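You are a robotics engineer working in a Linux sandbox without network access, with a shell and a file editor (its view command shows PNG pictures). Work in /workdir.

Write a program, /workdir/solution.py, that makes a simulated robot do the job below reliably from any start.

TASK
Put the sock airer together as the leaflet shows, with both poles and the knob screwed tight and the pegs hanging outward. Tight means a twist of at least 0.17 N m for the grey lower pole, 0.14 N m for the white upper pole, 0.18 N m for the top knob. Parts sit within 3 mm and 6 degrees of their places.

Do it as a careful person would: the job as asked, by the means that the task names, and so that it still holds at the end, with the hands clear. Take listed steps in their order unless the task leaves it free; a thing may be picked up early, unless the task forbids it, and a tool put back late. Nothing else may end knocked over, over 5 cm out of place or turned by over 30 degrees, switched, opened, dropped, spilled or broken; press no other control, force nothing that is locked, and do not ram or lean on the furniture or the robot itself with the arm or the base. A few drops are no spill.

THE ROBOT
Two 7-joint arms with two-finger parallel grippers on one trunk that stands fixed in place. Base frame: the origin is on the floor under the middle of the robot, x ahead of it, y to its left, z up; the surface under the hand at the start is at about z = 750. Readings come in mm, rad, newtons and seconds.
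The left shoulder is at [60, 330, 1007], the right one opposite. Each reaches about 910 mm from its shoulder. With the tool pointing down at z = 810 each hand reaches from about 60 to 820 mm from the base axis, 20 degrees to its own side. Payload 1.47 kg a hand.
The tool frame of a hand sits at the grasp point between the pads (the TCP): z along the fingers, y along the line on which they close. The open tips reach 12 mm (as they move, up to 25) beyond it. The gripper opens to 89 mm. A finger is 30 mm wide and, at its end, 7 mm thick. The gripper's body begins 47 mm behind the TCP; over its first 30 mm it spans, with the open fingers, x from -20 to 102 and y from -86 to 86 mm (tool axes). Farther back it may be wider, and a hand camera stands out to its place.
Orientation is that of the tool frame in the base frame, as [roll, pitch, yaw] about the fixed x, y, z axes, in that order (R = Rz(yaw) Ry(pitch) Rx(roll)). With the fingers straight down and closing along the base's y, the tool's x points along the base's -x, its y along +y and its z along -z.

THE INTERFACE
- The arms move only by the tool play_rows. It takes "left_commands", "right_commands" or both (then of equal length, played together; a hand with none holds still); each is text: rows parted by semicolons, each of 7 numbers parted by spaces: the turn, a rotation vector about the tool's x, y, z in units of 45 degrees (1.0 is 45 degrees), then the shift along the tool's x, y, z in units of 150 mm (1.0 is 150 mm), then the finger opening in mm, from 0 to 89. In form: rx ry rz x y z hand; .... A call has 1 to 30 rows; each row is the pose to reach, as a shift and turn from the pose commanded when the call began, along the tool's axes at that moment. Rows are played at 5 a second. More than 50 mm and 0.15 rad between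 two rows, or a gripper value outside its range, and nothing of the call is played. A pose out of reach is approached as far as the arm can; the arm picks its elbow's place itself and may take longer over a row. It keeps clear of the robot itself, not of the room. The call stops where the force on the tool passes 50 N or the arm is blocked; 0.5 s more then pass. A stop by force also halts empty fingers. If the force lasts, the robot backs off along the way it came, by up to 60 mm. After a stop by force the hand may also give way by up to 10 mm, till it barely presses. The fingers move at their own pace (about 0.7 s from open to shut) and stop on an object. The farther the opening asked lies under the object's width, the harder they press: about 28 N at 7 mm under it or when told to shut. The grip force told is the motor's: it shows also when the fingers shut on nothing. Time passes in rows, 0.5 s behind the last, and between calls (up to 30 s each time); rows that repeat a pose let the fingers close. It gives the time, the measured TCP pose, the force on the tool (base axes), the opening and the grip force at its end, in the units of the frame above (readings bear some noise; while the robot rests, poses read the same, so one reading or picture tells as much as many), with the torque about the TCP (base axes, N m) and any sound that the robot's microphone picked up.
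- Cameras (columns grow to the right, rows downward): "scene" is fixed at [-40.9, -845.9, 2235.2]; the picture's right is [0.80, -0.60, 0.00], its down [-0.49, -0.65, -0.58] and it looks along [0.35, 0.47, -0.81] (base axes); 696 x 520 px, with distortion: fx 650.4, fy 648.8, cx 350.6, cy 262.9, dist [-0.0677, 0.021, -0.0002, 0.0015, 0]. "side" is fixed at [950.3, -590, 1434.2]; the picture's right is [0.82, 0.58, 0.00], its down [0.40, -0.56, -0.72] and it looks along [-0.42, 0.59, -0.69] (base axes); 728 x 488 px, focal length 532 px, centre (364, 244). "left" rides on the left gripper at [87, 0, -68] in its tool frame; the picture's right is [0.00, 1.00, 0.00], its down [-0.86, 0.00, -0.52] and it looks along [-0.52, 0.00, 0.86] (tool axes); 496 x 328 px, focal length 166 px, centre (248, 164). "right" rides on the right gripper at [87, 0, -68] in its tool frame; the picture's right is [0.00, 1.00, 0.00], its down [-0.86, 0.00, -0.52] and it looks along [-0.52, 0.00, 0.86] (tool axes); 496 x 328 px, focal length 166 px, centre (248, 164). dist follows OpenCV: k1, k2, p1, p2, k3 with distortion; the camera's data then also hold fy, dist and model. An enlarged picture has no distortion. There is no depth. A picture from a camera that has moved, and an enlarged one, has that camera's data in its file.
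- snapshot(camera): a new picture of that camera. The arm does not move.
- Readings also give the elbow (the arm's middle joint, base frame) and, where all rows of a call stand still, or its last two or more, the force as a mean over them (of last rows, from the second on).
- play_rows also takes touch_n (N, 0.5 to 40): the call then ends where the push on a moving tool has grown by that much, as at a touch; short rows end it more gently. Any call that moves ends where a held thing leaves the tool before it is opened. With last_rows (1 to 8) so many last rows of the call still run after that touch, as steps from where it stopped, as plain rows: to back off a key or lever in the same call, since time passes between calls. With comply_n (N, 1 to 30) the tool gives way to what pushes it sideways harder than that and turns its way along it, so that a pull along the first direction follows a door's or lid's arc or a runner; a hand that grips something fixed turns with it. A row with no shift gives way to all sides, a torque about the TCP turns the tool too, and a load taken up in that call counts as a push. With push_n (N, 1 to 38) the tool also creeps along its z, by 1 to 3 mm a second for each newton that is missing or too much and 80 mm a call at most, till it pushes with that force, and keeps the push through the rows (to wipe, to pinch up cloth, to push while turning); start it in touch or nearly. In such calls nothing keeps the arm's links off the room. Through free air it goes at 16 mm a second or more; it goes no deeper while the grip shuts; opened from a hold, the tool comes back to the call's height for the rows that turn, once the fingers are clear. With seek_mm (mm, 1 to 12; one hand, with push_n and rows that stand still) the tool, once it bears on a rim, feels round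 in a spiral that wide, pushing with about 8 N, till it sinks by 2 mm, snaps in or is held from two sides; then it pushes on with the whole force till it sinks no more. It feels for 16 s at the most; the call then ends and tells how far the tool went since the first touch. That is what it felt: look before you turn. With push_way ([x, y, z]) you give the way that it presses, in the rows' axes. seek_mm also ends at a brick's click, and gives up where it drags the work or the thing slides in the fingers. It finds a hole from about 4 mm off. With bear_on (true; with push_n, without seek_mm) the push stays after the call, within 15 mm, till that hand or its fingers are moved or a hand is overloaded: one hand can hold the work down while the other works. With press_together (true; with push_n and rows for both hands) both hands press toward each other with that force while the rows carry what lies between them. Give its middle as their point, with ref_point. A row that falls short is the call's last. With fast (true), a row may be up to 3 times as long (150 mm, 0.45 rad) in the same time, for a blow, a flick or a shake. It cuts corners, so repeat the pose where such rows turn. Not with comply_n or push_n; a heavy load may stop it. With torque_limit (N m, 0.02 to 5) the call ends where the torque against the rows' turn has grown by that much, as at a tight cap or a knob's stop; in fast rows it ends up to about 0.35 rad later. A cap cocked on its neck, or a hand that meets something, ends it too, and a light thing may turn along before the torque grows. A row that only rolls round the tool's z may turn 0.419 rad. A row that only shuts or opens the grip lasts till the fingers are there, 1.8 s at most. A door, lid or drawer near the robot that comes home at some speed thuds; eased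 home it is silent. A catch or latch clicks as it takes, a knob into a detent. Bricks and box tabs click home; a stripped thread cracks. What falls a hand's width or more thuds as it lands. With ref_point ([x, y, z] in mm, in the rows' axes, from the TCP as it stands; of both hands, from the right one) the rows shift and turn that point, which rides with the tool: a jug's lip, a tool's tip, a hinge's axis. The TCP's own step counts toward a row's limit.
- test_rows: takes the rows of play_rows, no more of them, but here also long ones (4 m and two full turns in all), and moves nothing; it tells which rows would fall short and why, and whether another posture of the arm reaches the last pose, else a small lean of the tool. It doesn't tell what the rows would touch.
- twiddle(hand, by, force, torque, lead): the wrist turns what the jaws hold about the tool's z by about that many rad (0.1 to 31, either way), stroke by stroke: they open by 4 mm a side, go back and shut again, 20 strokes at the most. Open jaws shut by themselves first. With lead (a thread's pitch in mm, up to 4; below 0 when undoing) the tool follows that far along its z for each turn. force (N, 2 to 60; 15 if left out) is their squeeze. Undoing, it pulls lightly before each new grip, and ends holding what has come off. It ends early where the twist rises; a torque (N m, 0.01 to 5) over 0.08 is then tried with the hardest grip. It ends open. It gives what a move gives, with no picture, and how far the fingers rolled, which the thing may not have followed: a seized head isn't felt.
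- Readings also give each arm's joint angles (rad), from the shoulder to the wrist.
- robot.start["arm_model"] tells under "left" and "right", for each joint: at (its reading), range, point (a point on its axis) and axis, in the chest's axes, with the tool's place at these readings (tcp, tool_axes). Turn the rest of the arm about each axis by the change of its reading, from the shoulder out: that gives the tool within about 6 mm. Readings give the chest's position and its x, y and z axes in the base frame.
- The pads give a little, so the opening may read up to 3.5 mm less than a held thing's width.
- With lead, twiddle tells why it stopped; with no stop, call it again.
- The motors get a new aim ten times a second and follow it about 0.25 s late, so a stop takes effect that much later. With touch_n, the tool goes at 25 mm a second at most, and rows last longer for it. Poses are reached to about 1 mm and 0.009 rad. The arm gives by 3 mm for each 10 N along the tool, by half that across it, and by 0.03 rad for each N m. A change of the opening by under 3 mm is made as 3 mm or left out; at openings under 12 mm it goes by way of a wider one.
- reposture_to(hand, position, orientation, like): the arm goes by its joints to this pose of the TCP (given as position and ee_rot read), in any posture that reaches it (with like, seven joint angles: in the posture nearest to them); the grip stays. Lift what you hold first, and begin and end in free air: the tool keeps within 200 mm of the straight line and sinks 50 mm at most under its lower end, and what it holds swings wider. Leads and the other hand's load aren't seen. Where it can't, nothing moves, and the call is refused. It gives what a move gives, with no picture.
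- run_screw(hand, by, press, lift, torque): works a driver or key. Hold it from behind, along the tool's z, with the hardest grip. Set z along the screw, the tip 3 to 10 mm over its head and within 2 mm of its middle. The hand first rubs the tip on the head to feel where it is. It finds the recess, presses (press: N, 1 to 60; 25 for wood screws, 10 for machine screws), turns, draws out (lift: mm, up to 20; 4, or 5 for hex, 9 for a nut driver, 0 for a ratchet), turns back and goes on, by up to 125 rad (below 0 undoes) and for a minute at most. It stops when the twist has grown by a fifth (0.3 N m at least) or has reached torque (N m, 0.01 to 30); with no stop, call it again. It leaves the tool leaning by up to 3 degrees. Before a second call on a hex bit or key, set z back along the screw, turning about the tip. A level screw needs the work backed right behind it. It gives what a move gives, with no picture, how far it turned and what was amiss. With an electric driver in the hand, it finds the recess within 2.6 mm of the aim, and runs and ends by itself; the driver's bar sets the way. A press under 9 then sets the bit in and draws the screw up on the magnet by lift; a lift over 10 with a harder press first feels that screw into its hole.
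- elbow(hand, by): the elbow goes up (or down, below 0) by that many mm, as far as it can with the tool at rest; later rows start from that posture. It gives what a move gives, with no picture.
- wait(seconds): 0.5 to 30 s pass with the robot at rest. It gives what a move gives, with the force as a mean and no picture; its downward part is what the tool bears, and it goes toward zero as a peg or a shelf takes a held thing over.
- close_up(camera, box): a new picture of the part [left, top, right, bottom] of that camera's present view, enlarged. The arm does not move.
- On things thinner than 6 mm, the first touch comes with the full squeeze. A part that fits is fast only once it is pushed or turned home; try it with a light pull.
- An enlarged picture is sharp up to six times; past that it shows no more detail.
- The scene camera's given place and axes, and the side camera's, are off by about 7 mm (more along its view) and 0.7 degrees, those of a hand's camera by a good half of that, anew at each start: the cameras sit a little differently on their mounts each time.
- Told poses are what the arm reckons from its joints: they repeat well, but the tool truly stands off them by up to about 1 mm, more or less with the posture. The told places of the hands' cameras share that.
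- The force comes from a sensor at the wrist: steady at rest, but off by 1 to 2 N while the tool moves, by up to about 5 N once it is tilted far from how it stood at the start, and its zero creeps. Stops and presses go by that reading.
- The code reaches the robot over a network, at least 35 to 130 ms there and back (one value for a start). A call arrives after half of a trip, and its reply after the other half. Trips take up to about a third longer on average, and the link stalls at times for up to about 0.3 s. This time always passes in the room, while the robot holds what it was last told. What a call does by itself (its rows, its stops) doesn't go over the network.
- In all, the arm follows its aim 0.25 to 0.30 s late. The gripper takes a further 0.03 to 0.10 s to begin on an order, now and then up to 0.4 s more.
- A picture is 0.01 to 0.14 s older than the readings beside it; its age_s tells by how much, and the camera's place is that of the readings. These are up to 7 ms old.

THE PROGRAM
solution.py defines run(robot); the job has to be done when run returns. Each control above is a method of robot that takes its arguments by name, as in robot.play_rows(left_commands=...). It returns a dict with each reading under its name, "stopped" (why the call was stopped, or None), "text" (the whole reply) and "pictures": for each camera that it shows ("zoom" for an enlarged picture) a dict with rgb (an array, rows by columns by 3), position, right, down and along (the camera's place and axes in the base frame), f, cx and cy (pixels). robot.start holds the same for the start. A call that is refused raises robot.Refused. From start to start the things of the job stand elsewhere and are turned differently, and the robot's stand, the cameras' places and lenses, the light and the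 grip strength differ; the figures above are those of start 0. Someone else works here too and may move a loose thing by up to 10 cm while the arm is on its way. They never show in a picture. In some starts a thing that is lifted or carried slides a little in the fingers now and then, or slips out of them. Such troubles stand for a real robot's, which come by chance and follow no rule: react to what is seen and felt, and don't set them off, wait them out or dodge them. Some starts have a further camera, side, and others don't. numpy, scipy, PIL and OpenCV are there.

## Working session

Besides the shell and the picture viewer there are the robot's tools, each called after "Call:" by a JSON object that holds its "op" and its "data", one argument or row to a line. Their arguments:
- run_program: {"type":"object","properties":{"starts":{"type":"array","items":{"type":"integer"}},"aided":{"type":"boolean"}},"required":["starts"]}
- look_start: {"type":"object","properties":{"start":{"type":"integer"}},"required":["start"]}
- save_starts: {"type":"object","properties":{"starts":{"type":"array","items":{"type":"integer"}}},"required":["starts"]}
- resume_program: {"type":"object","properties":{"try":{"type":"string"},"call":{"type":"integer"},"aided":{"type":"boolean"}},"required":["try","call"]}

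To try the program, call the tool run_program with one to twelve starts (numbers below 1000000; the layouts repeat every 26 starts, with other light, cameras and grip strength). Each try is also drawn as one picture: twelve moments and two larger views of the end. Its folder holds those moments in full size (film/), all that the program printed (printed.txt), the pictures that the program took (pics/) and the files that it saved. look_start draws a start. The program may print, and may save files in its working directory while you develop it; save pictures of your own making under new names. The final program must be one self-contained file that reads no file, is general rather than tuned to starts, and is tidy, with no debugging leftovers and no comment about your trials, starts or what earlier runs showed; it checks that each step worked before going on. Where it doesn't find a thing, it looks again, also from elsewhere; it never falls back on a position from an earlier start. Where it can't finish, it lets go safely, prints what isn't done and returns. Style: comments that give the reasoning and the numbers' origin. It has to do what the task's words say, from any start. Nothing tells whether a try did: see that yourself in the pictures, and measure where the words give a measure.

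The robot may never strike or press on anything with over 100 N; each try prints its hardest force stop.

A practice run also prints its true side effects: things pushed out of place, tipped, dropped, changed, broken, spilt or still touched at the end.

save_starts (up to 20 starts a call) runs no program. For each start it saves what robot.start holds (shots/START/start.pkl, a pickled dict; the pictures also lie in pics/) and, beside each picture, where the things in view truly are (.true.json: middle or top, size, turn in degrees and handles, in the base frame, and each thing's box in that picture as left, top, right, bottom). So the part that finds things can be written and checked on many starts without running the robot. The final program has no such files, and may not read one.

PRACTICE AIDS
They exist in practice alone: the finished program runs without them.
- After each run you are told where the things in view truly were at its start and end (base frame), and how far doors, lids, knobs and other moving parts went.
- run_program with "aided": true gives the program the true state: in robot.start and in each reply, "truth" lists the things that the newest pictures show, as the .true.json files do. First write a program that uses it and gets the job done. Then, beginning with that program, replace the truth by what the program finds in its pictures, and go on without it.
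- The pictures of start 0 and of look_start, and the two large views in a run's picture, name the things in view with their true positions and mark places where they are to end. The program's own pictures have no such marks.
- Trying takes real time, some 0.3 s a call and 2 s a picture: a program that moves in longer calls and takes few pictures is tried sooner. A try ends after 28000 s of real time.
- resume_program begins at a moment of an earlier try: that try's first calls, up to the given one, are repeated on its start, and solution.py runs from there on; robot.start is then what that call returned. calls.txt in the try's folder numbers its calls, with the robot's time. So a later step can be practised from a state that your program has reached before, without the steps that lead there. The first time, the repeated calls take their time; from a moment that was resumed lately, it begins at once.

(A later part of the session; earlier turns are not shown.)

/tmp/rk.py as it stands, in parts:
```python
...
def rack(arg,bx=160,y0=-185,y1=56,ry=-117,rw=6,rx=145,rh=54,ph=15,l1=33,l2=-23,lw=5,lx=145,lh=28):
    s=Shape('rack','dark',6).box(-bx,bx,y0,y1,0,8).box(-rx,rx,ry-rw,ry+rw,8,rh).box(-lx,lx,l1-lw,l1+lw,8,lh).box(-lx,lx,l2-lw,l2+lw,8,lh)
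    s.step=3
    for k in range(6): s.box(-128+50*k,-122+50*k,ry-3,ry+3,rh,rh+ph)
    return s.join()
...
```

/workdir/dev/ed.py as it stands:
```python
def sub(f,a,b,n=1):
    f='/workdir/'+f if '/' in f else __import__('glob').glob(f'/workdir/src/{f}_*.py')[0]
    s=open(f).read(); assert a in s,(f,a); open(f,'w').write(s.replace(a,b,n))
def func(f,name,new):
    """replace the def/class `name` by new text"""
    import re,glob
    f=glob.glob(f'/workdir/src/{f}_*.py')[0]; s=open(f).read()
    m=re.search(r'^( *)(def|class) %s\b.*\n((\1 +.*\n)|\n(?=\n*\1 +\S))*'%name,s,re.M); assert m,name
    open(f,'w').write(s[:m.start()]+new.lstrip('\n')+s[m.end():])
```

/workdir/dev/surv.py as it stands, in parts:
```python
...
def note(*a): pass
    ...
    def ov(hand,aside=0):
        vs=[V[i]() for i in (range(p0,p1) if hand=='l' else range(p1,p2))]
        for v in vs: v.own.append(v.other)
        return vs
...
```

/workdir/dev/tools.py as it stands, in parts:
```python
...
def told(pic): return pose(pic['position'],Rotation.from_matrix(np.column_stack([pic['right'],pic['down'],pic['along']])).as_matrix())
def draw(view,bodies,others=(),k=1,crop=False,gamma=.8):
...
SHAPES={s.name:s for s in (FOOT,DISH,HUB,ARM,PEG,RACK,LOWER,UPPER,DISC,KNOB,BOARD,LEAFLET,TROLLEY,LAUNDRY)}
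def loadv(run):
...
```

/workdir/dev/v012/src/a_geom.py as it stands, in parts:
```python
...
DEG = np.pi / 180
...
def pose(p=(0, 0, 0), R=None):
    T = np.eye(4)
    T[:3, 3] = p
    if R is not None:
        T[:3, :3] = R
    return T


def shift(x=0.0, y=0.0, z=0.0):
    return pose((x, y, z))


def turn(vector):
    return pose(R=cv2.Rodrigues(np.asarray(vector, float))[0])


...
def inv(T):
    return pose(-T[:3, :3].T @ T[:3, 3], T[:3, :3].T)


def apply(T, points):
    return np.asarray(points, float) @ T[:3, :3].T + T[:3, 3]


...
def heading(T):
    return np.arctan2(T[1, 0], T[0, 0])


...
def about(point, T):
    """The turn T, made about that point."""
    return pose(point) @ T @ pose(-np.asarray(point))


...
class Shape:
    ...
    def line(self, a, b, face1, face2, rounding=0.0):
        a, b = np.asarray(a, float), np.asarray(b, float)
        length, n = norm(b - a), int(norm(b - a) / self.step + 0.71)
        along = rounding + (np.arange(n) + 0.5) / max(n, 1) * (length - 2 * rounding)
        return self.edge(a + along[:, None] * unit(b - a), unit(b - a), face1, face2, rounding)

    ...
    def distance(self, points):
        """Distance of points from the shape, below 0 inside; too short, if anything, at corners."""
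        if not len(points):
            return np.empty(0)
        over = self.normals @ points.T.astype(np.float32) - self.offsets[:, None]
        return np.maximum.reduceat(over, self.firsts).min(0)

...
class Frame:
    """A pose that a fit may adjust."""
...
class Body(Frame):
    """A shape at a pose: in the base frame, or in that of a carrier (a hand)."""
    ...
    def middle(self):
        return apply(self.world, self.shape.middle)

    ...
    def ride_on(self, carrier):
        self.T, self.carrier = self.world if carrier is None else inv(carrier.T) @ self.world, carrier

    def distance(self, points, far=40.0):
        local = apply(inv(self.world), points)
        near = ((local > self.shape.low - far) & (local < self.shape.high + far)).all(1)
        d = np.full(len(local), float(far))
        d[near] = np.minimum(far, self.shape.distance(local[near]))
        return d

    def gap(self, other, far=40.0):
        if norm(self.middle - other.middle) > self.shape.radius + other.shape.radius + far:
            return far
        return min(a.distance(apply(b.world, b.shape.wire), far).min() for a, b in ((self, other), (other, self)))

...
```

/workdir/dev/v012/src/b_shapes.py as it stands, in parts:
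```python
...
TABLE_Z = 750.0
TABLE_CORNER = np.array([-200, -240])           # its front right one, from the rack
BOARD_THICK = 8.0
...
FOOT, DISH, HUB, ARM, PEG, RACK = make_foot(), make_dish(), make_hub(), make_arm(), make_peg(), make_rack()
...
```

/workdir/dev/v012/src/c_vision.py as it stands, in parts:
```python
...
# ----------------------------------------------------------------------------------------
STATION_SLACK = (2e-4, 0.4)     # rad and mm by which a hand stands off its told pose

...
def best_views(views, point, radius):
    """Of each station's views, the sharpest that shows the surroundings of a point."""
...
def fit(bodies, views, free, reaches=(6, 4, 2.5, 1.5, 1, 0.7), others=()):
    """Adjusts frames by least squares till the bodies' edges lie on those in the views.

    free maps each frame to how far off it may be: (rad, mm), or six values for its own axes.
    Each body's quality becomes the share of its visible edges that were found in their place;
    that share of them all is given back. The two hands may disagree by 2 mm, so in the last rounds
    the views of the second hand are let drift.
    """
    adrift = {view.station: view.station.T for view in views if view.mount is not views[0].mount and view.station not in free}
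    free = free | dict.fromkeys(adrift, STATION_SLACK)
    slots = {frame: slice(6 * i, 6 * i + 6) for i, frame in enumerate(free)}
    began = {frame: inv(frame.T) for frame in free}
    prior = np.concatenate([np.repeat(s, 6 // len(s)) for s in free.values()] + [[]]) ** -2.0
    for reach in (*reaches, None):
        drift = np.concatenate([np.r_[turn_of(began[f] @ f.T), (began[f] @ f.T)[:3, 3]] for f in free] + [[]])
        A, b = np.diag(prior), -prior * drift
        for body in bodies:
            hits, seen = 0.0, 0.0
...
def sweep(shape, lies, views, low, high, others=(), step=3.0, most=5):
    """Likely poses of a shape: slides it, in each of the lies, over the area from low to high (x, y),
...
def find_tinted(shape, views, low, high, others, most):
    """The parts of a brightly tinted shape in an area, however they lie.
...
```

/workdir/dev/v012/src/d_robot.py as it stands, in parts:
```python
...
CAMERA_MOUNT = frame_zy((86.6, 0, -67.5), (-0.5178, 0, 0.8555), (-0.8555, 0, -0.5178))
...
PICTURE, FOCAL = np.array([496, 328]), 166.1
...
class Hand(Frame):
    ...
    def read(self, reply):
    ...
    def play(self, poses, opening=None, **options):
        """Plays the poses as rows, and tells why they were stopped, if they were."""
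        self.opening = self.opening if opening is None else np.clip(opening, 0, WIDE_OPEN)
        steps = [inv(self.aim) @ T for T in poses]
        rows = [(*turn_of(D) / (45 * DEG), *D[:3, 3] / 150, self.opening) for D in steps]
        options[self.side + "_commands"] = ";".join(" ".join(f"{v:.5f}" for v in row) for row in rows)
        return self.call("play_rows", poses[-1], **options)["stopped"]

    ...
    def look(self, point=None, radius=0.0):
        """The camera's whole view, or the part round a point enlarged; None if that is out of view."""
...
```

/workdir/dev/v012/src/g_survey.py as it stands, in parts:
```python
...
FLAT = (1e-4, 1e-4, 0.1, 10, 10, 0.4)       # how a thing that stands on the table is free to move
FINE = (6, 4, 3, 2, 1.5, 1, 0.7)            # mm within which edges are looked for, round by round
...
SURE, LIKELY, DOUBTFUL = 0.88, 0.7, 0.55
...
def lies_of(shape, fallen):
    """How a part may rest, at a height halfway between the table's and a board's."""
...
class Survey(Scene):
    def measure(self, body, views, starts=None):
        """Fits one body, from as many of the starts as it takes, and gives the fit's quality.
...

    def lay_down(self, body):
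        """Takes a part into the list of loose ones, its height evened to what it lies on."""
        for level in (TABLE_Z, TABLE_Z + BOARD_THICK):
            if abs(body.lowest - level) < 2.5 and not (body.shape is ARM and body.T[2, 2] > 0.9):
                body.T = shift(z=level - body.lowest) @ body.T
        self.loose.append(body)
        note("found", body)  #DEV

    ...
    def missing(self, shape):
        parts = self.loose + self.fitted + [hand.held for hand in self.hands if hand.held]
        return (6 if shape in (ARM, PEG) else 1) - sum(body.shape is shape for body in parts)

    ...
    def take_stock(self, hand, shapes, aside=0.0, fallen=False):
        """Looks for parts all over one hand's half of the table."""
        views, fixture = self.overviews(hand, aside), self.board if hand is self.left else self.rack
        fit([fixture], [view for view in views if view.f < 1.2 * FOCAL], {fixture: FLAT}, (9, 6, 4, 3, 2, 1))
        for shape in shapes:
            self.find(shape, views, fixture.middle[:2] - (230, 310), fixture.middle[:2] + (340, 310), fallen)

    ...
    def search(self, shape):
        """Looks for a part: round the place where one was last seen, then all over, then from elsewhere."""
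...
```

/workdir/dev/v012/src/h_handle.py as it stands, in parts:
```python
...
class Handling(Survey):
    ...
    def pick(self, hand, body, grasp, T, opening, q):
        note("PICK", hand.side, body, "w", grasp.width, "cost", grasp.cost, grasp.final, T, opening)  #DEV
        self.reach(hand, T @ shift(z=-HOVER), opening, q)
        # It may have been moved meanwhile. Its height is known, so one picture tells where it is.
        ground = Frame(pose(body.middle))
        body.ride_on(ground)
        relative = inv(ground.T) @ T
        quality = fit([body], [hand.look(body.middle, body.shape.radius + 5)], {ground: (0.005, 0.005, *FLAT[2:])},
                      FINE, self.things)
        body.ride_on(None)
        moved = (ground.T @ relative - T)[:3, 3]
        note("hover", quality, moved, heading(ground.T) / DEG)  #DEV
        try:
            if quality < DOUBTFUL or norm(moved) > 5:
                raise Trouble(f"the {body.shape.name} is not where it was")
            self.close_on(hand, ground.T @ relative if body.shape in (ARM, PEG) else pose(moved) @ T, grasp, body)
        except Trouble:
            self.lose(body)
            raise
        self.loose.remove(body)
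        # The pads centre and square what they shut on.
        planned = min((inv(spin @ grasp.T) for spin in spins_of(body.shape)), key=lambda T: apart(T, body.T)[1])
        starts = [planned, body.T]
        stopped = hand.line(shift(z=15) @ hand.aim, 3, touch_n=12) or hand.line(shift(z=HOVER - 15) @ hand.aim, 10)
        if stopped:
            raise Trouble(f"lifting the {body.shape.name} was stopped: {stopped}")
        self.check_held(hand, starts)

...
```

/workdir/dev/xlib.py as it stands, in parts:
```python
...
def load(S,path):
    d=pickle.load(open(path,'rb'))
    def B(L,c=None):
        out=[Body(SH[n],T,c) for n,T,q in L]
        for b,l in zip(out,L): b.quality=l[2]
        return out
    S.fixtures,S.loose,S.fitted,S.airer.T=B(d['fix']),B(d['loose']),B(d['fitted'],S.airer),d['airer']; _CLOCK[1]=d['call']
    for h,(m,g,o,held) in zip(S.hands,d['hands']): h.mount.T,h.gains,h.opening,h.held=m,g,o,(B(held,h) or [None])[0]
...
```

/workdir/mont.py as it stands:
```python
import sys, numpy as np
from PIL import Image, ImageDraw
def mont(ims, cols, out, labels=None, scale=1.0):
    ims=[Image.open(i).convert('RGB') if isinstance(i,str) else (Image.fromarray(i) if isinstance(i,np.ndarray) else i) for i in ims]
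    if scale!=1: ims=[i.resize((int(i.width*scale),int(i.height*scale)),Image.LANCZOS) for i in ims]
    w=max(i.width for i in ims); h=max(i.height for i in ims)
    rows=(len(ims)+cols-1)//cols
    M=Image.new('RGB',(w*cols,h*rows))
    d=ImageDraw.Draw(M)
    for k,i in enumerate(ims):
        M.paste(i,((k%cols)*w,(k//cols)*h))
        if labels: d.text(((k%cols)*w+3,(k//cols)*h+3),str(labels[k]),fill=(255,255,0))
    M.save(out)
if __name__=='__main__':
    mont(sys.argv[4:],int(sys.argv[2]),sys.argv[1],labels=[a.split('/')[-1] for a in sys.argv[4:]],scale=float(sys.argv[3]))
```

```bash
cd /workdir && cat > /tmp/e1.py <<'EOF'
exec(open('/workdir/dev/ed.py').read())
sub('c','STATION_SLACK = (2e-4, 0.4)     #','STATION_SLACK = (7e-4, 0.4)     #')
sub('c','''    that share of them all is given back. The two hands may disagree by 2 mm, so in the last rounds
    the views of the second hand are let drift.
    """
    adrift = {view.station: view.station.T for view in views if view.mount is not views[0].mount and view.station not in free}
''','''    that share of them all is given back. Stations may disagree by 2 mm, so unless some of them
    are free, all are let drift in the last rounds.
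    """
    stations = {view.station: view.station.T for view in views}
    adrift = stations if len(stations) > 1 and not stations.keys() & free else {}
''')
func('g','lay_down','''
    def lay_down(self, body, views):
        """Takes a part into the list of loose ones. Its height, which pictures tell least well, is
        evened to what it lies on."""
        under = apply(body.world, body.shape.corners) * (1, 1, 0) + (TABLE_Z + BOARD_THICK / 2) * Z
        boarded = np.minimum(self.board.distance(under), self.rack.distance(under)) < 0
        drop = min(body.lowest - TABLE_Z - BOARD_THICK * boarded, key=abs)
        if abs(drop) < 6:
            body.T = shift(z=-drop) @ body.T
            self.measure_flat(body, views)
        self.loose.append(body)
        note("found", body)  #DEV
''')
sub('g','''    def lay_down(''','''    def measure_flat(self, body, views):
        """Fits a loose part by sliding and turning it as it lies, and gives the fit's quality."""
        ground = Frame(pose(body.middle))
        body.ride_on(ground)
        fit([body], views, {ground: (0.005, 0.005, *FLAT[2:])}, FINE, self.things)
        body.ride_on(None)
        return body.quality

    def lay_down(''')
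func('g','find','''
    def racked_arm(self, x, views):
        """The best fit of an arm in the rack's place at x, where it has a few mm of play."""
        place = self.rack.T @ shift(x, 50.5, 28) @ turn(-90 * DEG * Z)
        arms = [Body(ARM, place @ about(17 * X, turn(yaw * DEG * Z)) @ shift(along)) for along in (0, 6, -6) for yaw in (0, 4, -4)]
        near = best_views(views, arms[0].middle, ARM.radius)
        return next((arm for arm in arms if self.measure_flat(arm, near) > SURE), None) or max(arms, key=lambda arm: arm.quality)

    def find(self, shape, views, low, high, fallen=False):
        """Adds the parts of a shape that the views show between low and high (x, y) to the loose ones."""
        low, racked = np.maximum(low, self.rack.T[:2, 3] + TABLE_CORNER - (15, 60)), shape is ARM and not fallen
        if shape is PEG:
            guesses = find_tinted(PEG, views, low, high, self.things, self.missing(PEG) + 1)
        elif racked:
            guesses = [self.racked_arm(x, views) for x in range(-125, 126, 50)]
        else:
            wide = list({view.station: view for view in sorted(views, key=lambda v: -v.f)}.values())
            guesses = [Body(shape, T) for _, T in sweep(shape, lies_of(shape, fallen), wide, low, high,
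                                                        self.loose + self.fitted, most=10 if fallen else 4)]
        for body in guesses * (not racked):
            near = best_views(views, body.middle, shape.radius)
            if self.measure(body, near, [body.T]) > 0.4 or shape is ARM:
                self.measure(body, near)
        enough = LIKELY if shape is ARM else DOUBTFUL       # wood grain gives a straight bar half of its edges
        for body in sorted(guesses, key=lambda body: -body.quality):
            alone = all(other.distance(body.middle[None])[0] > 1 and body.gap(other, 1) > -3.5
                        for other in self.loose + self.fitted)
            if body.quality > enough and body.lowest > TABLE_Z - 6 and alone and self.missing(shape):
                self.lay_down(body, best_views(views, body.middle, shape.radius))
''')
sub('h','''        ground = Frame(pose(body.middle))
        body.ride_on(ground)
        relative = inv(ground.T) @ T
        quality = fit([body], [hand.look(body.middle, body.shape.radius + 5)], {ground: (0.005, 0.005, *FLAT[2:])},
                      FINE, self.things)
        body.ride_on(None)
        moved = (ground.T @ relative - T)[:3, 3]
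        note("hover", quality, moved, heading(ground.T) / DEG)  #DEV
''','''        relative = inv(body.T) @ T
        quality = self.measure_flat(body, [hand.look(body.middle, body.shape.radius + 5)])
        moved = (body.T @ relative - T)[:3, 3]
        note("hover", quality, moved)  #DEV
''')
sub('h','ground.T @ relative if body.shape','body.T @ relative if body.shape')
EOF
python /tmp/e1.py; (python dev/surv.py 012 26 27 28 29 30 31 > /tmp/a1 2>&1 & python dev/surv.py 012 32 33 34 35 36 37 > /tmp/a2 2>&1; wait; cat /tmp/a1 /tmp/a2 | cut -c1-220)
```

```text
26 26s dish 0.86 1.1/-0.5 | hub 0.94 0.8/-0.1 | lock 0.86 0.7/0.5 | knob 0.92 0.0/-0.1 | grey 0.92 0.0/8.1 | whit 0.91 0.0/-0.2 | arm6 0.69 1.7/1.5 | peg6 0.80 1.4/-0.9
27 28s dish 0.83 0.9/-0.3 | hub 0.94 0.8/0.1 | lock 0.84 0.7/-1.1 | knob 0.89 0.0/0.0 | grey 0.94 0.0/-0.1 | whit 0.83 0.0/-0.2 | arm6 0.73 9.6/1.3 | peg6 0.80 1.3/-1.0
28 22s dish 0.84 0.8/0.6 | hub 0.96 0.7/0.6 | lock 0.87 0.8/0.2 | knob 0.88 0.0/0.3 | grey 0.91 0.0/0.4 | whit 0.94 0.0/0.0 | arm6 0.84 0.5/1.2 | peg6 0.80 0.9/2.1
29 23s dish 0.89 0.6/0.2 | hub 0.96 0.7/0.3 | lock 0.95 0.7/-0.7 | knob 0.84 0.0/0.1 | grey 0.92 0.0/0.2 | whit 0.91 0.0/-0.3 | arm6 0.79 0.8/1.1 | peg6 0.75 0.9/-0.7
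30 25s dish 0.87 0.7/0.2 | hub 0.95 0.7/0.1 | lock 0.93 0.8/-0.2 | knob 0.92 0.0/0.0 | grey 0.94 0.0/8.0 | whit 0.90 0.0/-0.4 | arm6 0.74 1.5/1.1 | peg6 0.81 1.6/-0.9
31 24s dish 0.88 0.1/0.8 | hub 0.94 0.1/0.0 | lock 0.84 0.2/-0.0 | knob 0.92 0.0/0.1 | grey 0.95 0.0/8.0 | whit 0.85 0.0/-0.1 | arm6 0.81 1.4/1.3 | peg6 0.57 10.6/-9.1
32 25s dish 0.87 0.7/-0.2 | hub 0.95 0.8/-0.1 | lock 0.94 0.6/-0.3 | knob 0.88 0.0/-0.2 | grey 0.91 0.0/8.0 | whit 0.92 0.0/-0.4 | arm5 0.69 4.6/1.4 | peg6 0.60 2.7/-7.0
33 25s dish 0.85 1.6/-0.1 | hub 0.96 1.4/0.8 | lock 0.86 1.5/-1.1 | knob 0.78 0.0/0.1 | grey 0.92 0.0/0.1 | whit 0.90 0.0/-0.3 | arm6 0.78 1.1/1.1 | peg6 0.80 2.8/-0.6
34 20s dish 0.83 1.3/-0.2 | hub 0.97 0.6/0.1 | lock 0.85 0.4/-0.3 | knob 0.90 0.0/0.1 | grey 0.95 0.0/8.1 | whit 0.83 0.0/-0.3 | arm6 0.87 1.1/1.1 | peg6 0.85 3.2/-1.2
35 25s dish 0.86 1.1/0.4 | hub 0.81 1.1/0.4 | lock 0.72 1.2/0.4 | knob 0.85 0.0/0.6 | grey 0.91 0.0/8.3 | whit 0.87 0.0/-0.0 | arm5 0.88 1.8/1.3 | peg6 0.65 2.1/-5.4
36 28s dish 0.75 0.5/-0.3 | hub 0.92 0.9/0.2 | lock 0.76 1.0/0.3 | knob 0.57 0.0/0.1 | grey 0.94 0.0/7.9 | whit 0.86 0.0/0.0 | arm6 0.81 1.0/1.4 | peg6 0.72 1.1/-0.7
37 28s dish 0.84 0.5/0.3 | hub 0.85 0.4/0.0 | lock 0.83 0.9/-1.2 | knob 0.90 0.0/0.2 | grey 0.92 0.0/8.5 | whit 0.86 0.0/-0.0 | arm6 0.80 0.7/1.2 | peg6 0.76 1.1/-0.4
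```

```bash
cd /workdir && cat >> dev/surv.py <<'EOF'
    if os.environ.get('V'):
        sh=SHAPES[os.environ['V']]; vs=ov('r' if sh in (ARM,PEG) else 'l'); print('rack',S.rack.T[:3,3],heading(S.rack.T)/DEG,S.rack.quality)
        for b in S.loose:
            if b.shape is sh:
                T=[t for t in tr if sh.name in t['name']]; nv=best_views(vs,b.middle,sh.radius)
                print(b.T[:3,3],'%.2f'%b.quality,min((t['centre']-b.middle for t in T),key=norm,default=0),round(heading(b.T)/DEG,1),[(vs.index(v),round(float(fit([b],[v],{},(),S.things)),2)) for v in nv])
        mont.mont([draw(v,S.loose+[S.rack],gamma=.8) for v in vs],3,'/workdir/pics/a.png',[str(i) for i in range(len(vs))])
EOF
V=arm python dev/surv.py 012 27 35 32 | cut -c1-200
```

```text
27 27s dish 0.83 0.9/-0.3 | hub 0.94 0.8/0.1 | lock 0.84 0.7/-1.1 | knob 0.89 0.0/0.0 | grey 0.94 0.0/-0.1 | whit 0.83 0.0/-0.2 | arm6 0.73 9.6/1.3 | peg6 0.80 1.3/-1.0
rack [ 580.35 -198.14  749.09] -4.915672228391971 0.6015025041736226
[ 609.85 -138.93  776.95] 0.94 [-0.64  0.27  0.89] -94.8 [(3, 0.88), (2, 0.88), (8, 0.87)]
[ 510.14 -130.56  776.48] 0.94 [-0.75 -0.14  1.05] -95.0 [(1, 0.91), (4, 0.92), (7, 0.86)]
[ 659.76 -143.14  777.14] 0.93 [-0.56 -0.52  0.7 ] -94.8 [(2, 0.9), (5, 0.91), (8, 0.9)]
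[ 459.32 -131.11  776.24] 0.86 [-0.08  4.43  1.32] -94.8 [(1, 0.84), (4, 0.79), (7, 0.89)]
[ 559.97 -134.78  776.86] 0.85 [-0.67  0.11  0.84] -94.9 [(1, 0.8), (7, 0.81), (4, 0.78)]
[ 710.57 -157.08  776.61] 0.73 [0.7  9.53 1.06] -101.7 [(2, 0.66), (5, 0.8), (8, 0.69)]
35 26s dish 0.86 1.1/0.4 | hub 0.81 1.1/0.4 | lock 0.72 1.2/0.4 | knob 0.85 0.0/0.6 | grey 0.91 0.0/8.3 | whit 0.87 0.0/-0.0 | arm5 0.88 1.8/1.3 | peg6 0.65 2.1/-5.4
rack [ 574.52 -320.23  748.41] 0.020071227496488705 0.8354472080382144
[ 650.34 -268.73  776.76] 0.93 [-0.33 -1.76  0.98] -90.0 [(2, 0.87), (5, 0.94), (8, 0.74)]
[ 449.17 -269.59  776.24] 0.93 [ 0.78 -0.92  1.31] -89.9 [(1, 0.93), (4, 0.92), (7, 0.9)]
[ 600.03 -268.91  776.72] 0.93 [-0.2  -1.58  1.12] -89.8 [(3, 0.92), (2, 0.85), (8, 0.87)]
[ 499.58 -269.35  776.36] 0.89 [ 0.36 -1.16  1.07] -89.9 [(1, 0.92), (4, 0.77), (7, 0.67)]
[ 700.39 -268.75  776.87] 0.88 [-0.63 -1.73  1.06] -89.7 [(2, 0.9), (5, 0.65), (8, 0.83)]
32 25s dish 0.87 0.7/-0.2 | hub 0.95 0.8/-0.1 | lock 0.94 0.6/-0.3 | knob 0.88 0.0/-0.2 | grey 0.91 0.0/8.0 | whit 0.92 0.0/-0.4 | arm5 0.69 4.6/1.4 | peg6 0.60 2.7/-7.0
rack [ 623.68 -273.09  750.84] -0.1326484961206852 0.800480384307446
[ 500.77 -214.47  776.7 ] 0.78 [1.28 0.8  0.85] -94.6 [(1, 0.04), (4, 0.17), (7, 0.88)]
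[ 599.9  -223.24  776.45] 0.83 [0.25 2.74 1.08] -90.2 [(3, 0.86), (2, 0.22), (8, 0.75)]
[ 699.86 -216.18  776.77] 0.79 [-0.28 -0.31  0.96] -89.5 [(2, 0.2), (5, 0.68), (8, 0.88)]
[ 650.08 -223.63  776.36] 0.71 [-0.06  3.14  1.32] -90.0 [(2, 0.25), (5, 0.82), (8, 0.76)]
[ 750.45 -224.05  776.12] 0.69 [-0.45  4.54  1.4 ] -90.0 [(2, 0.21), (5, 0.65), (8, 0.72)]
```

View /workdir/pics/a.png

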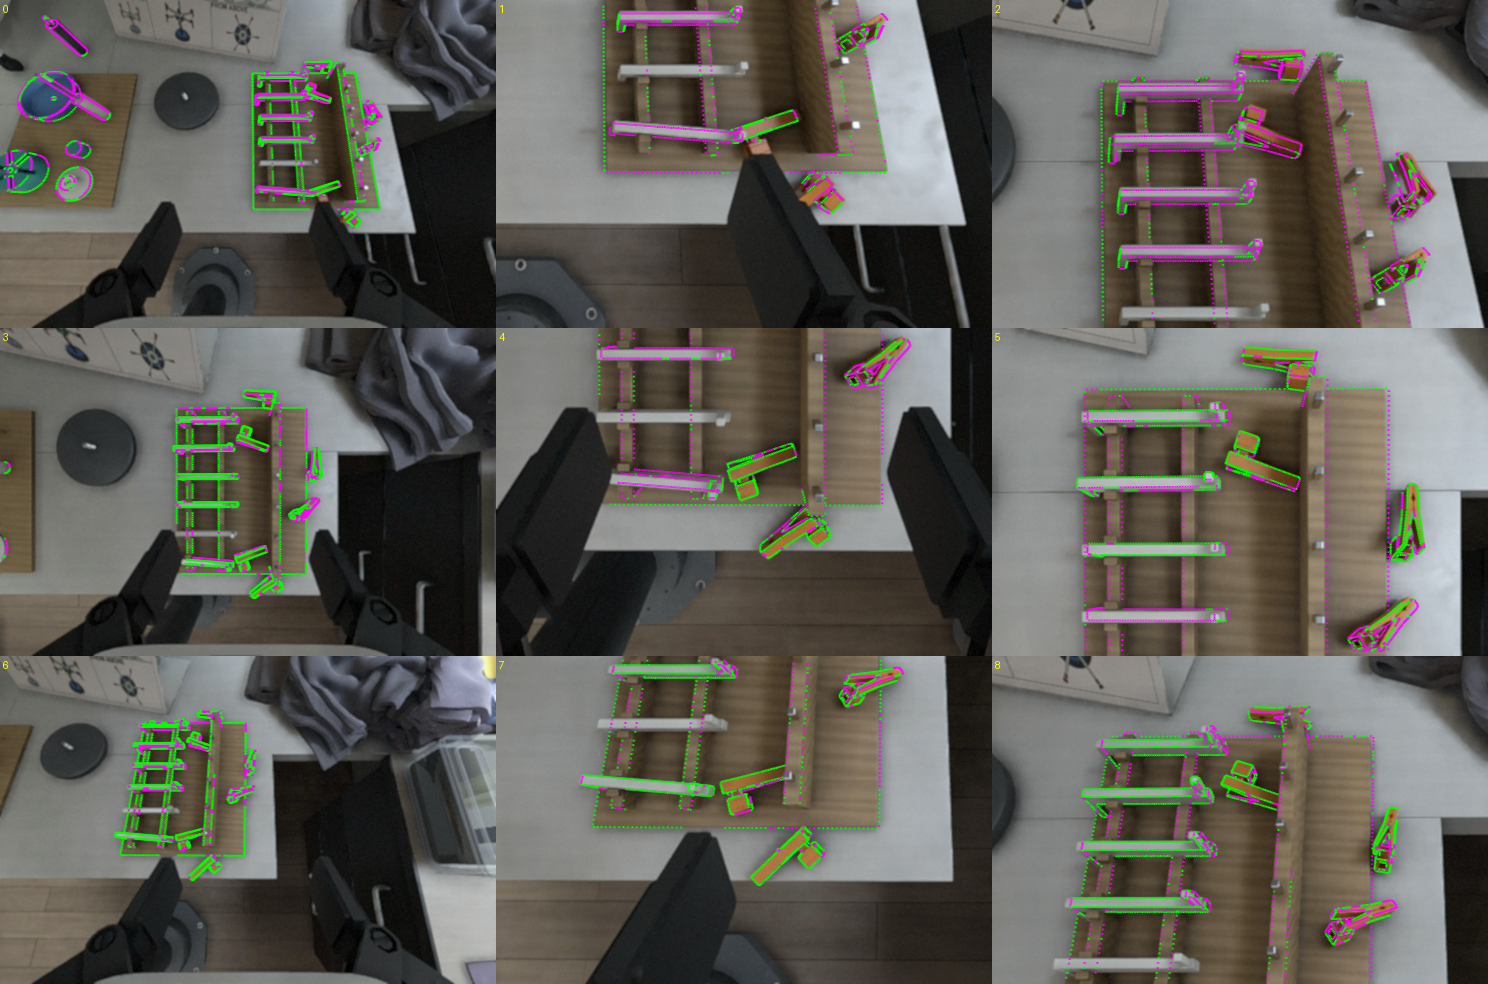

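```bash
cd /workdir && cat > /tmp/t6.py <<'EOF'
exec(open('/workdir/dev/tools.py').read())
import re
for s in range(26,38):
    run=f'012_start{s}'; V=loadv(run); L=open(f'/workdir/runs/{run}/log.txt').read().split('=== SAVED survey')[0].split('\n')
    P=lambda l:int(re.search(r' p(\d+)\]',l)[1]); F=[l for l in L if '] found' in l]; p1,p2=P(F[0]),P(F[-1])
    tr=json.load(open(f'/workdir/shots/{int(s)%26+52}/pics/000_scene.true.json')); tr=tr if isinstance(tr,list) else tr['things']
    arms=[Body(ARM,pose(t['centre'])@turn(t['yaw']*DEG*Z)@pose(-ARM.middle)) for t in tr if 'arm' in t['name']]
    o=[]
    for i in range(p1,p2):
        v=V[i](); S0=v.station.T.copy(); c=np.mean([a.middle for a in arms],0)
        if v.f<200: continue
        q=fit(arms,[v],{v.station:(0.01,0.01)},(6,5,4,3,2,1.5,1,.7)); d=apply(v.station.T@inv(S0),c)-c; v.station.T=S0
        A=told(v.d['pic'])@inv(CAMERA_MOUNT); e=apply(A@inv(S0),c)-c
        o.append('%.1f,%.1f(%.1f,%.1f)'%(*d[:2],*e[:2]))
    print(s,*o,'z',arms[0].T[2,3].round(1))
EOF
python /tmp/t6.py
```

```text
26 -0.3,0.5(0.4,0.3) -0.3,0.2(0.5,0.1) -0.4,0.4(0.3,0.3) -1.0,0.5(0.2,0.3) -1.2,-0.4(0.2,0.2) -1.1,-0.2(0.3,0.3) z 777.6
27 -0.7,0.4(0.1,0.4) -0.6,0.4(0.1,0.5) -0.3,-0.1(0.3,0.2) -0.0,0.3(0.3,0.1) -0.7,0.0(0.4,0.6) -0.6,0.2(0.3,0.6) z 777.6
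28 -0.0,-0.1(0.1,0.7) -0.2,0.4(0.2,0.7) 0.3,-0.5(0.4,0.1) 0.4,0.5(0.5,0.2) 0.1,-0.4(-0.1,-0.0) -0.0,-0.1(-0.1,-0.1) z 777.6
29 -0.2,0.2(0.3,-0.3) -0.1,0.1(0.2,-0.4) 0.8,0.3(0.1,-0.3) 0.2,-0.3(0.1,-0.3) 0.1,-0.3(-0.3,-0.2) 0.1,-0.3(-0.3,-0.3) z 777.6
30 0.3,-0.1(-0.6,-0.1) -0.0,-0.3(-0.6,-0.2) 1.1,-0.3(-0.3,0.0) 0.9,-0.4(-0.4,-0.1) 0.9,-1.0(-0.3,-0.1) 0.9,-0.8(-0.3,-0.1) z 777.6
31 -0.3,1.4(-0.2,0.3) -0.3,1.2(-0.3,0.3) 0.4,1.3(0.1,0.2) 0.1,0.7(-0.0,0.2) 0.3,-0.1(0.3,-0.5) 0.2,-0.4(0.3,-0.6) z 777.6
32 -0.5,3.1(0.5,0.2) -0.4,3.1(0.5,0.1) 1.6,0.0(0.3,-0.5) 0.6,0.2(0.3,-0.6) 0.8,-0.8(0.3,-0.2) 0.6,-0.4(0.3,-0.3) z 777.6
33 0.7,1.1(0.1,-0.7) 0.5,0.8(0.2,-0.6) 1.3,0.1(0.2,-0.6) 0.9,0.0(0.1,-0.6) 0.7,0.1(-0.1,-0.2) 0.5,0.4(-0.2,-0.2) z 777.6
34 0.2,0.7(0.2,0.1) -0.0,0.9(0.1,0.0) 0.4,-0.2(0.5,0.2) -0.1,1.1(0.5,0.2) -0.4,0.3(0.5,0.0) -0.4,0.9(0.6,0.0) z 777.6
35 0.5,-0.8(-0.9,0.0) -0.2,-1.2(-1.4,0.0) 0.3,-1.0(-0.7,0.0) 0.3,-1.3(-0.7,-0.0) 0.2,-1.2(-0.8,0.1) 0.2,-1.1(-0.8,0.1) z 777.6
36 -0.3,0.5(0.3,-0.2) -0.3,0.5(0.6,-0.2) -0.1,-0.1(0.3,-0.5) -0.4,-0.2(0.2,-0.5) -0.6,0.2(0.5,-0.6) -0.7,0.2(0.5,-0.6) z 777.6
37 0.2,0.7(0.2,-0.0) -0.1,0.6(0.3,-0.1) 0.6,0.1(0.4,-0.3) 0.5,0.0(0.3,-0.2) 0.2,0.2(0.2,-0.2) 0.3,0.3(0.2,-0.1) z 777.6
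```

```bash
cd /workdir && cat > /tmp/e1.py <<'EOF'
exec(open('/workdir/dev/ed.py').read())
func('g','racked_arm','''
    def racked_arm(self, x, views):
        """The best fit of an arm in the rack's notch at x, in which it may have swung and slid."""
        arm = Body(ARM, self.rack.T @ shift(x, 50.5, 27.7 + TABLE_Z - self.rack.T[2, 3]) @ turn(-90 * DEG * Z))
        near = best_views(views, arm.middle, ARM.radius)
        for changes in ([about(17 * X, turn(yaw * DEG * Z)) for yaw in (0, 4, -4, 8, -8)], map(shift, (0, 4, -4, 9, -9))):
            arm = max((Body(ARM, arm.T @ change) for change in changes), key=lambda arm: self.measure_flat(arm, near))
        return arm
''')
sub('g','''        fit([fixture], [view for view in views if view.f < 1.2 * FOCAL], {fixture: FLAT}, (9, 6, 4, 3, 2, 1))
''','''        # Now and then a wrist stands half a degree off its reading; the board brings the views into line.
        fit([fixture], views, {fixture: FLAT}, (9, 6, 4))
        fit([fixture], views, {fixture: FLAT} | {view.station: (0.003, 0.3) for view in views}, FINE)
''')
sub('g','{ground: (0.005, 0.005, *FLAT[2:])}','{ground: (0.005, 0.005, 0.1, 10, 10, 0.1)}')
EOF
python /tmp/e1.py; (python dev/surv.py 012 26 27 28 29 30 31 > /tmp/a1 2>&1 & python dev/surv.py 012 32 33 34 35 36 37 > /tmp/a2 2>&1; wait; cat /tmp/a1 /tmp/a2 | cut -c1-220)
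```

```text
26 40s dish 0.86 1.3/-0.2 | hub 0.94 0.9/-0.1 | lock 0.85 0.9/0.2 | knob 0.92 0.0/-0.0 | grey 0.93 0.0/8.0 | whit 0.91 0.0/-0.0 | arm6 0.68 2.3/1.7 | peg6 0.80 1.9/-0.7
27 30s dish 0.83 1.0/-0.2 | hub 0.94 0.8/-0.1 | lock 0.88 0.4/-0.5 | knob 0.88 0.0/0.0 | grey 0.94 0.0/0.0 | whit 0.82 0.0/0.0 | arm6 0.85 1.7/1.6 | peg6 0.81 1.4/1.4
28 27s dish 0.85 1.6/-0.2 | hub 0.94 2.1/-0.2 | lock 0.70 2.1/6.6 | knob 0.83 0.0/0.0 | grey 0.86 0.0/0.0 | whit 0.93 0.0/0.0 | arm6 0.83 1.0/1.6 | peg6 0.81 1.3/2.9
29 37s dish 0.89 0.3/-0.1 | hub 0.96 0.8/-0.0 | lock 0.90 0.5/-0.7 | knob 0.83 0.0/0.0 | grey 0.91 0.0/0.0 | whit 0.90 0.0/-0.0 | arm6 0.78 1.8/1.7 | peg6 0.75 1.3/-0.5
30 36s dish 0.87 0.8/-0.1 | hub 0.95 0.9/-0.0 | lock 0.93 0.6/-0.2 | knob 0.92 0.0/0.0 | grey 0.94 0.0/8.0 | whit 0.90 0.0/-0.0 | arm6 0.74 1.4/1.6 | peg6 0.58 8.4/-8.5
31 25s dish 0.88 0.2/0.2 | hub 0.94 0.3/-0.1 | lock 0.86 0.4/-0.3 | knob 0.92 0.0/0.0 | grey 0.95 0.0/8.0 | whit 0.85 0.0/-0.0 | arm6 0.81 1.4/1.6 | peg6 0.74 1.2/-0.6
32 26s dish 0.86 1.1/-0.2 | hub 0.95 1.0/-0.0 | lock 0.94 0.8/-0.6 | knob 0.88 0.0/-0.0 | grey 0.91 0.0/8.0 | whit 0.91 0.0/-0.0 | arm5 0.74 2.9/1.7 | peg6 0.36 5.5/-0.7
33 36s dish 0.85 2.0/-0.3 | hub 0.96 1.7/0.4 | lock 0.86 1.5/-0.4 | knob 0.77 0.0/0.0 | grey 0.92 0.0/0.0 | whit 0.90 0.0/-0.0 | arm6 0.78 0.9/1.7 | peg6 0.80 2.0/-0.5
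34 30s dish 0.84 1.5/-0.4 | hub 0.97 0.4/-0.1 | lock 0.90 1.3/-1.0 | knob 0.89 0.0/0.0 | grey 0.96 0.0/8.0 | whit 0.81 0.0/-0.0 | arm6 0.86 2.2/1.7 | peg6 0.80 2.6/1.5
35 28s dish 0.86 1.6/-0.1 | hub 0.82 1.2/-0.1 | lock 0.73 0.4/-0.0 | knob 0.86 0.0/0.0 | grey 0.93 0.0/8.0 | whit 0.93 0.0/-0.0 | arm5 0.88 1.2/1.6 | peg6 0.65 1.6/-4.9
36 29s dish 0.76 0.4/-0.3 | hub 0.92 1.6/-0.2 | lock 0.69 1.1/-0.4 | knob 0.55 0.0/-0.0 | grey 0.94 0.0/8.0 | whit 0.87 0.0/0.0 | arm6 0.72 1.9/1.6 | peg6 0.74 1.7/-0.7
37 26s dish 0.85 1.2/-0.1 | hub 0.86 1.1/-0.2 | lock 0.83 1.6/-1.3 | knob 0.90 0.0/0.0 | grey 0.93 0.0/8.0 | whit 0.84 0.0/-0.0 | arm6 0.80 1.0/1.6 | peg6 0.77 0.9/-0.5
```

```bash
cd /workdir && cat > /tmp/e1.py <<'EOF'
exec(open('/workdir/dev/ed.py').read())
sub('g','''        if abs(drop) < 6:''','''        if abs(drop) < 6 and not (body.shape is ARM and body.T[2, 2] > 0.9):''')
EOF
python /tmp/e1.py; (V=arm python dev/surv.py 012 32 35 > /tmp/a1 2>&1 ; cp pics/a.png pics/b.png; V="lock disc" python dev/surv.py 012 28 > /tmp/a2 2>&1;  V="knob" python dev/surv.py 012 36 >> /tmp/a2 2>&1; cat /tmp/a1 /tmp/a2 | cut -c1-220)
```

```text
32 26s dish 0.86 1.1/-0.2 | hub 0.95 1.0/-0.0 | lock 0.94 0.8/-0.6 | knob 0.88 0.0/-0.0 | grey 0.91 0.0/8.0 | whit 0.91 0.0/-0.0 | arm5 0.88 2.4/-0.2 | peg6 0.64 1.9/-6.9
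rack [ 625.09 -272.27  750.71] -0.0545962723213681 0.8426823810234224
[ 502.3  -215.49  777.71] 0.95 [-0.05  1.81 -0.17] -94.8 [(1, 0.92), (4, 0.5), (7, 0.81)]
[ 751.13 -221.51  777.89] 0.92 [-1.22  2.02 -0.16] -89.9 [(2, 0.85), (5, 0.93), (8, 0.8)]
[ 651.07 -221.36  777.88] 0.91 [-0.99  0.86 -0.16] -90.1 [(2, 0.84), (5, 0.93), (8, 0.85)]
[ 600.7  -221.17  777.78] 0.91 [-0.68  0.67 -0.18] -90.0 [(3, 0.91), (2, 0.83), (8, 0.79)]
[ 700.84 -217.75  777.97] 0.88 [-1.25  1.26 -0.17] -89.5 [(2, 0.89), (5, 0.7), (8, 0.77)]
35 29s dish 0.86 1.6/-0.1 | hub 0.82 1.2/-0.1 | lock 0.73 0.4/-0.0 | knob 0.86 0.0/0.0 | grey 0.93 0.0/8.0 | whit 0.93 0.0/-0.0 | arm5 0.88 1.0/-0.1 | peg6 0.65 1.6/-4.9
rack [ 574.18 -320.88  749.07] 0.10076215543339356 0.8431523158460711
[ 649.38 -269.78  777.72] 0.95 [ 0.57 -0.72 -0.14] -90.0 [(2, 0.91), (5, 0.94), (8, 0.92)]
[ 449.07 -270.45  777.76] 0.93 [ 0.87 -0.05 -0.11] -89.9 [(1, 0.93), (4, 0.91), (7, 0.91)]
[ 599.25 -269.96  777.75] 0.93 [ 0.57 -0.54 -0.13] -89.8 [(3, 0.96), (2, 0.86), (8, 0.89)]
[ 499.2  -270.12  777.7 ] 0.90 [ 0.69 -0.38 -0.13] -89.9 [(1, 0.92), (4, 0.77), (7, 0.88)]
[ 699.28 -269.66  777.76] 0.88 [ 0.52 -0.84 -0.13] -89.8 [(2, 0.95), (5, 0.7), (8, 0.93)]
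28 23s dish 0.85 1.6/-0.2 | hub 0.94 2.1/-0.2 | lock 0.70 2.1/6.6 | knob 0.83 0.0/0.0 | grey 0.86 0.0/0.0 | whit 0.93 0.0/0.0 | arm6 0.84 0.8/-0.1 | peg6 0.81 1.3/2.9
rack [ 615.82 -320.94  748.79] 1.206716538875913 0.883881230116649
[473.04 135.04 751.39] 0.70 [-0.73  1.96  6.62] -1.1 [(1, 0.32), (4, 0.47), (7, 0.52)]
36 29s dish 0.76 0.4/-0.3 | hub 0.92 1.6/-0.2 | lock 0.69 1.1/-0.4 | knob 0.55 0.0/-0.0 | grey 0.94 0.0/8.0 | whit 0.87 0.0/0.0 | arm6 0.81 1.3/-0.2 | peg6 0.74 1.7/-0.7
rack [ 528.93 -228.28  749.01] -0.10661454926543538 0.7964682473884928
[369.28 319.68 759.04] 0.55 0 0.0 [(1, 0.0), (4, 0.3), (7, 0.8)]
```

View /workdir/pics/b.png

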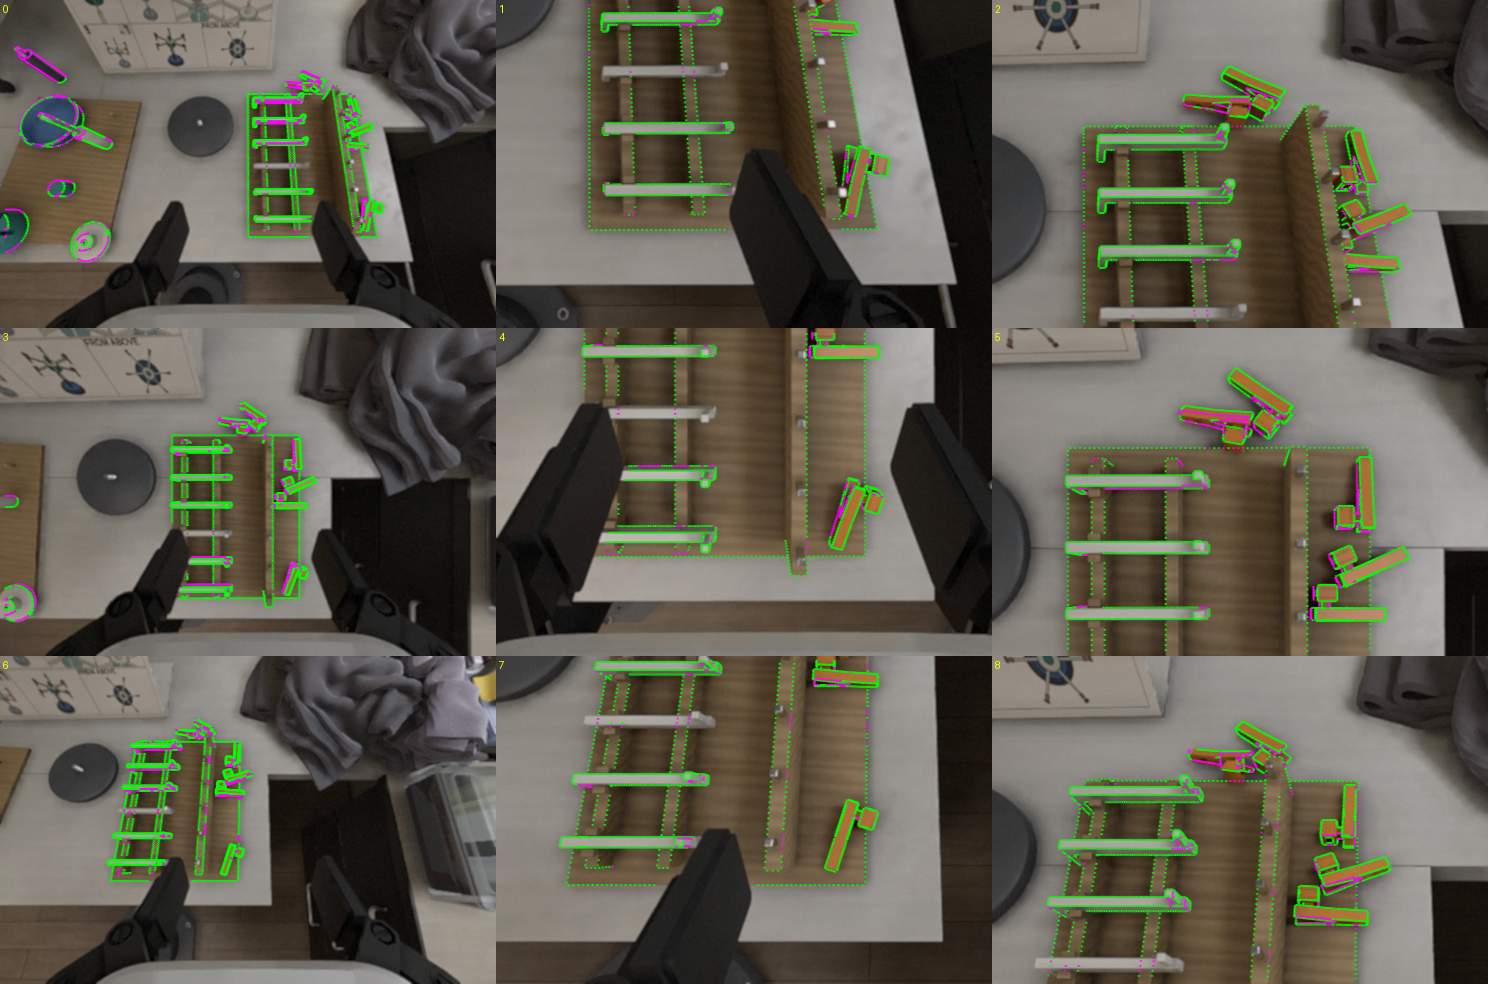

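```bash
cd /workdir && grep -n "best_views" src/*.py dev/*.py | cut -c1-170; sed -n 176,186p src/a_geom.py; sed -n 250,275p src/a_geom.py; grep -n "shape.corners" src/*.py | cut -c1-150
```

```text
src/c_vision.py:102:def best_views(views, point, radius):
src/c_vision.py:311:        near = best_views([view for _, view in views], middle, 0.8 * shape.radius)
src/g_survey.py:142:        near = best_views(views, arm.middle, ARM.radius)
src/g_survey.py:159:            near = best_views(views, body.middle, shape.radius)
src/g_survey.py:167:                self.lay_down(body, best_views(views, body.middle, shape.radius))
dev/surv.py:28:                T=[t for t in tr if sh.name in t['name']]; nv=best_views(vs,b.middle,sh.radius)
dev/x1.py:21:        b=Body(ARM,rack.T@shift(x,50.5,28)@turn(-90*DEG*Z)); fit([b],best_views(VR,b.middle,50),{b:(.1,5)},(8,6,4,3,2,1,1),S.bodies); S.loose.append(b); note
dev/xlib.py:28:        fit([b],best_views(VL,b.middle,30),{b:(.1,5)},(3,2,1,1),S.bodies); S.loose.append(b); note(b)
dev/xlib.py:31:        b=Body(ARM,rack.T@shift(x,50.5,28)@turn(-90*DEG*Z)); fit([b],best_views(VR,b.middle,50),{b:(.1,5)},(8,6,4,3,2,1,1),S.bodies); S.loose.append(b); no
        self.corners = np.vstack([b[0] for b in self.blocks])
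        self.normals = np.vstack([b[1] for b in self.blocks]).astype(np.float32)
        self.offsets = np.concatenate([b[2] for b in self.blocks]).astype(np.float32)
        self.firsts = np.cumsum([0] + [len(b[2]) for b in self.blocks[:-1]])
        self.low, self.high = self.corners.min(0), self.corners.max(0)
        self.middle = (self.low + self.high) / 2
        self.radius = norm(self.corners - self.middle).max()
        self.table = np.vstack(self.edges + [np.empty((0, 13))])
        return self

        self.T = np.array(T, float)


class Body(Frame):
    """A shape at a pose: in the base frame, or in that of a carrier (a hand)."""

    def __init__(self, shape, T, carrier=None):
        super().__init__(T)
        self.shape, self.carrier = shape, carrier
        self.quality = self.seen = 0.0

    @property
    def world(self):
        return self.T if self.carrier is None else self.carrier.T @ self.T

    @property
    def middle(self):
        return apply(self.world, self.shape.middle)

    @property
    def lowest(self):
        return apply(self.world, self.shape.corners)[:, 2].min()

    def ride_on(self, carrier):
        self.T, self.carrier = self.world if carrier is None else inv(carrier.T) @ self.world, carrier

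src/a_geom.py:271:        return apply(self.world, self.shape.corners)[:, 2].min()
src/e_scene.py:39:        gap = min(far, *(apply(mover.world, mover.shape.corners)[:, 2].min() - TABLE_Z for mover in movers))
src/g_survey.py:71:        under = apply(body.world, body.shape.corners) * (1, 1, 0) + (TABLE_Z + BOARD_THICK / 2) * Z
```

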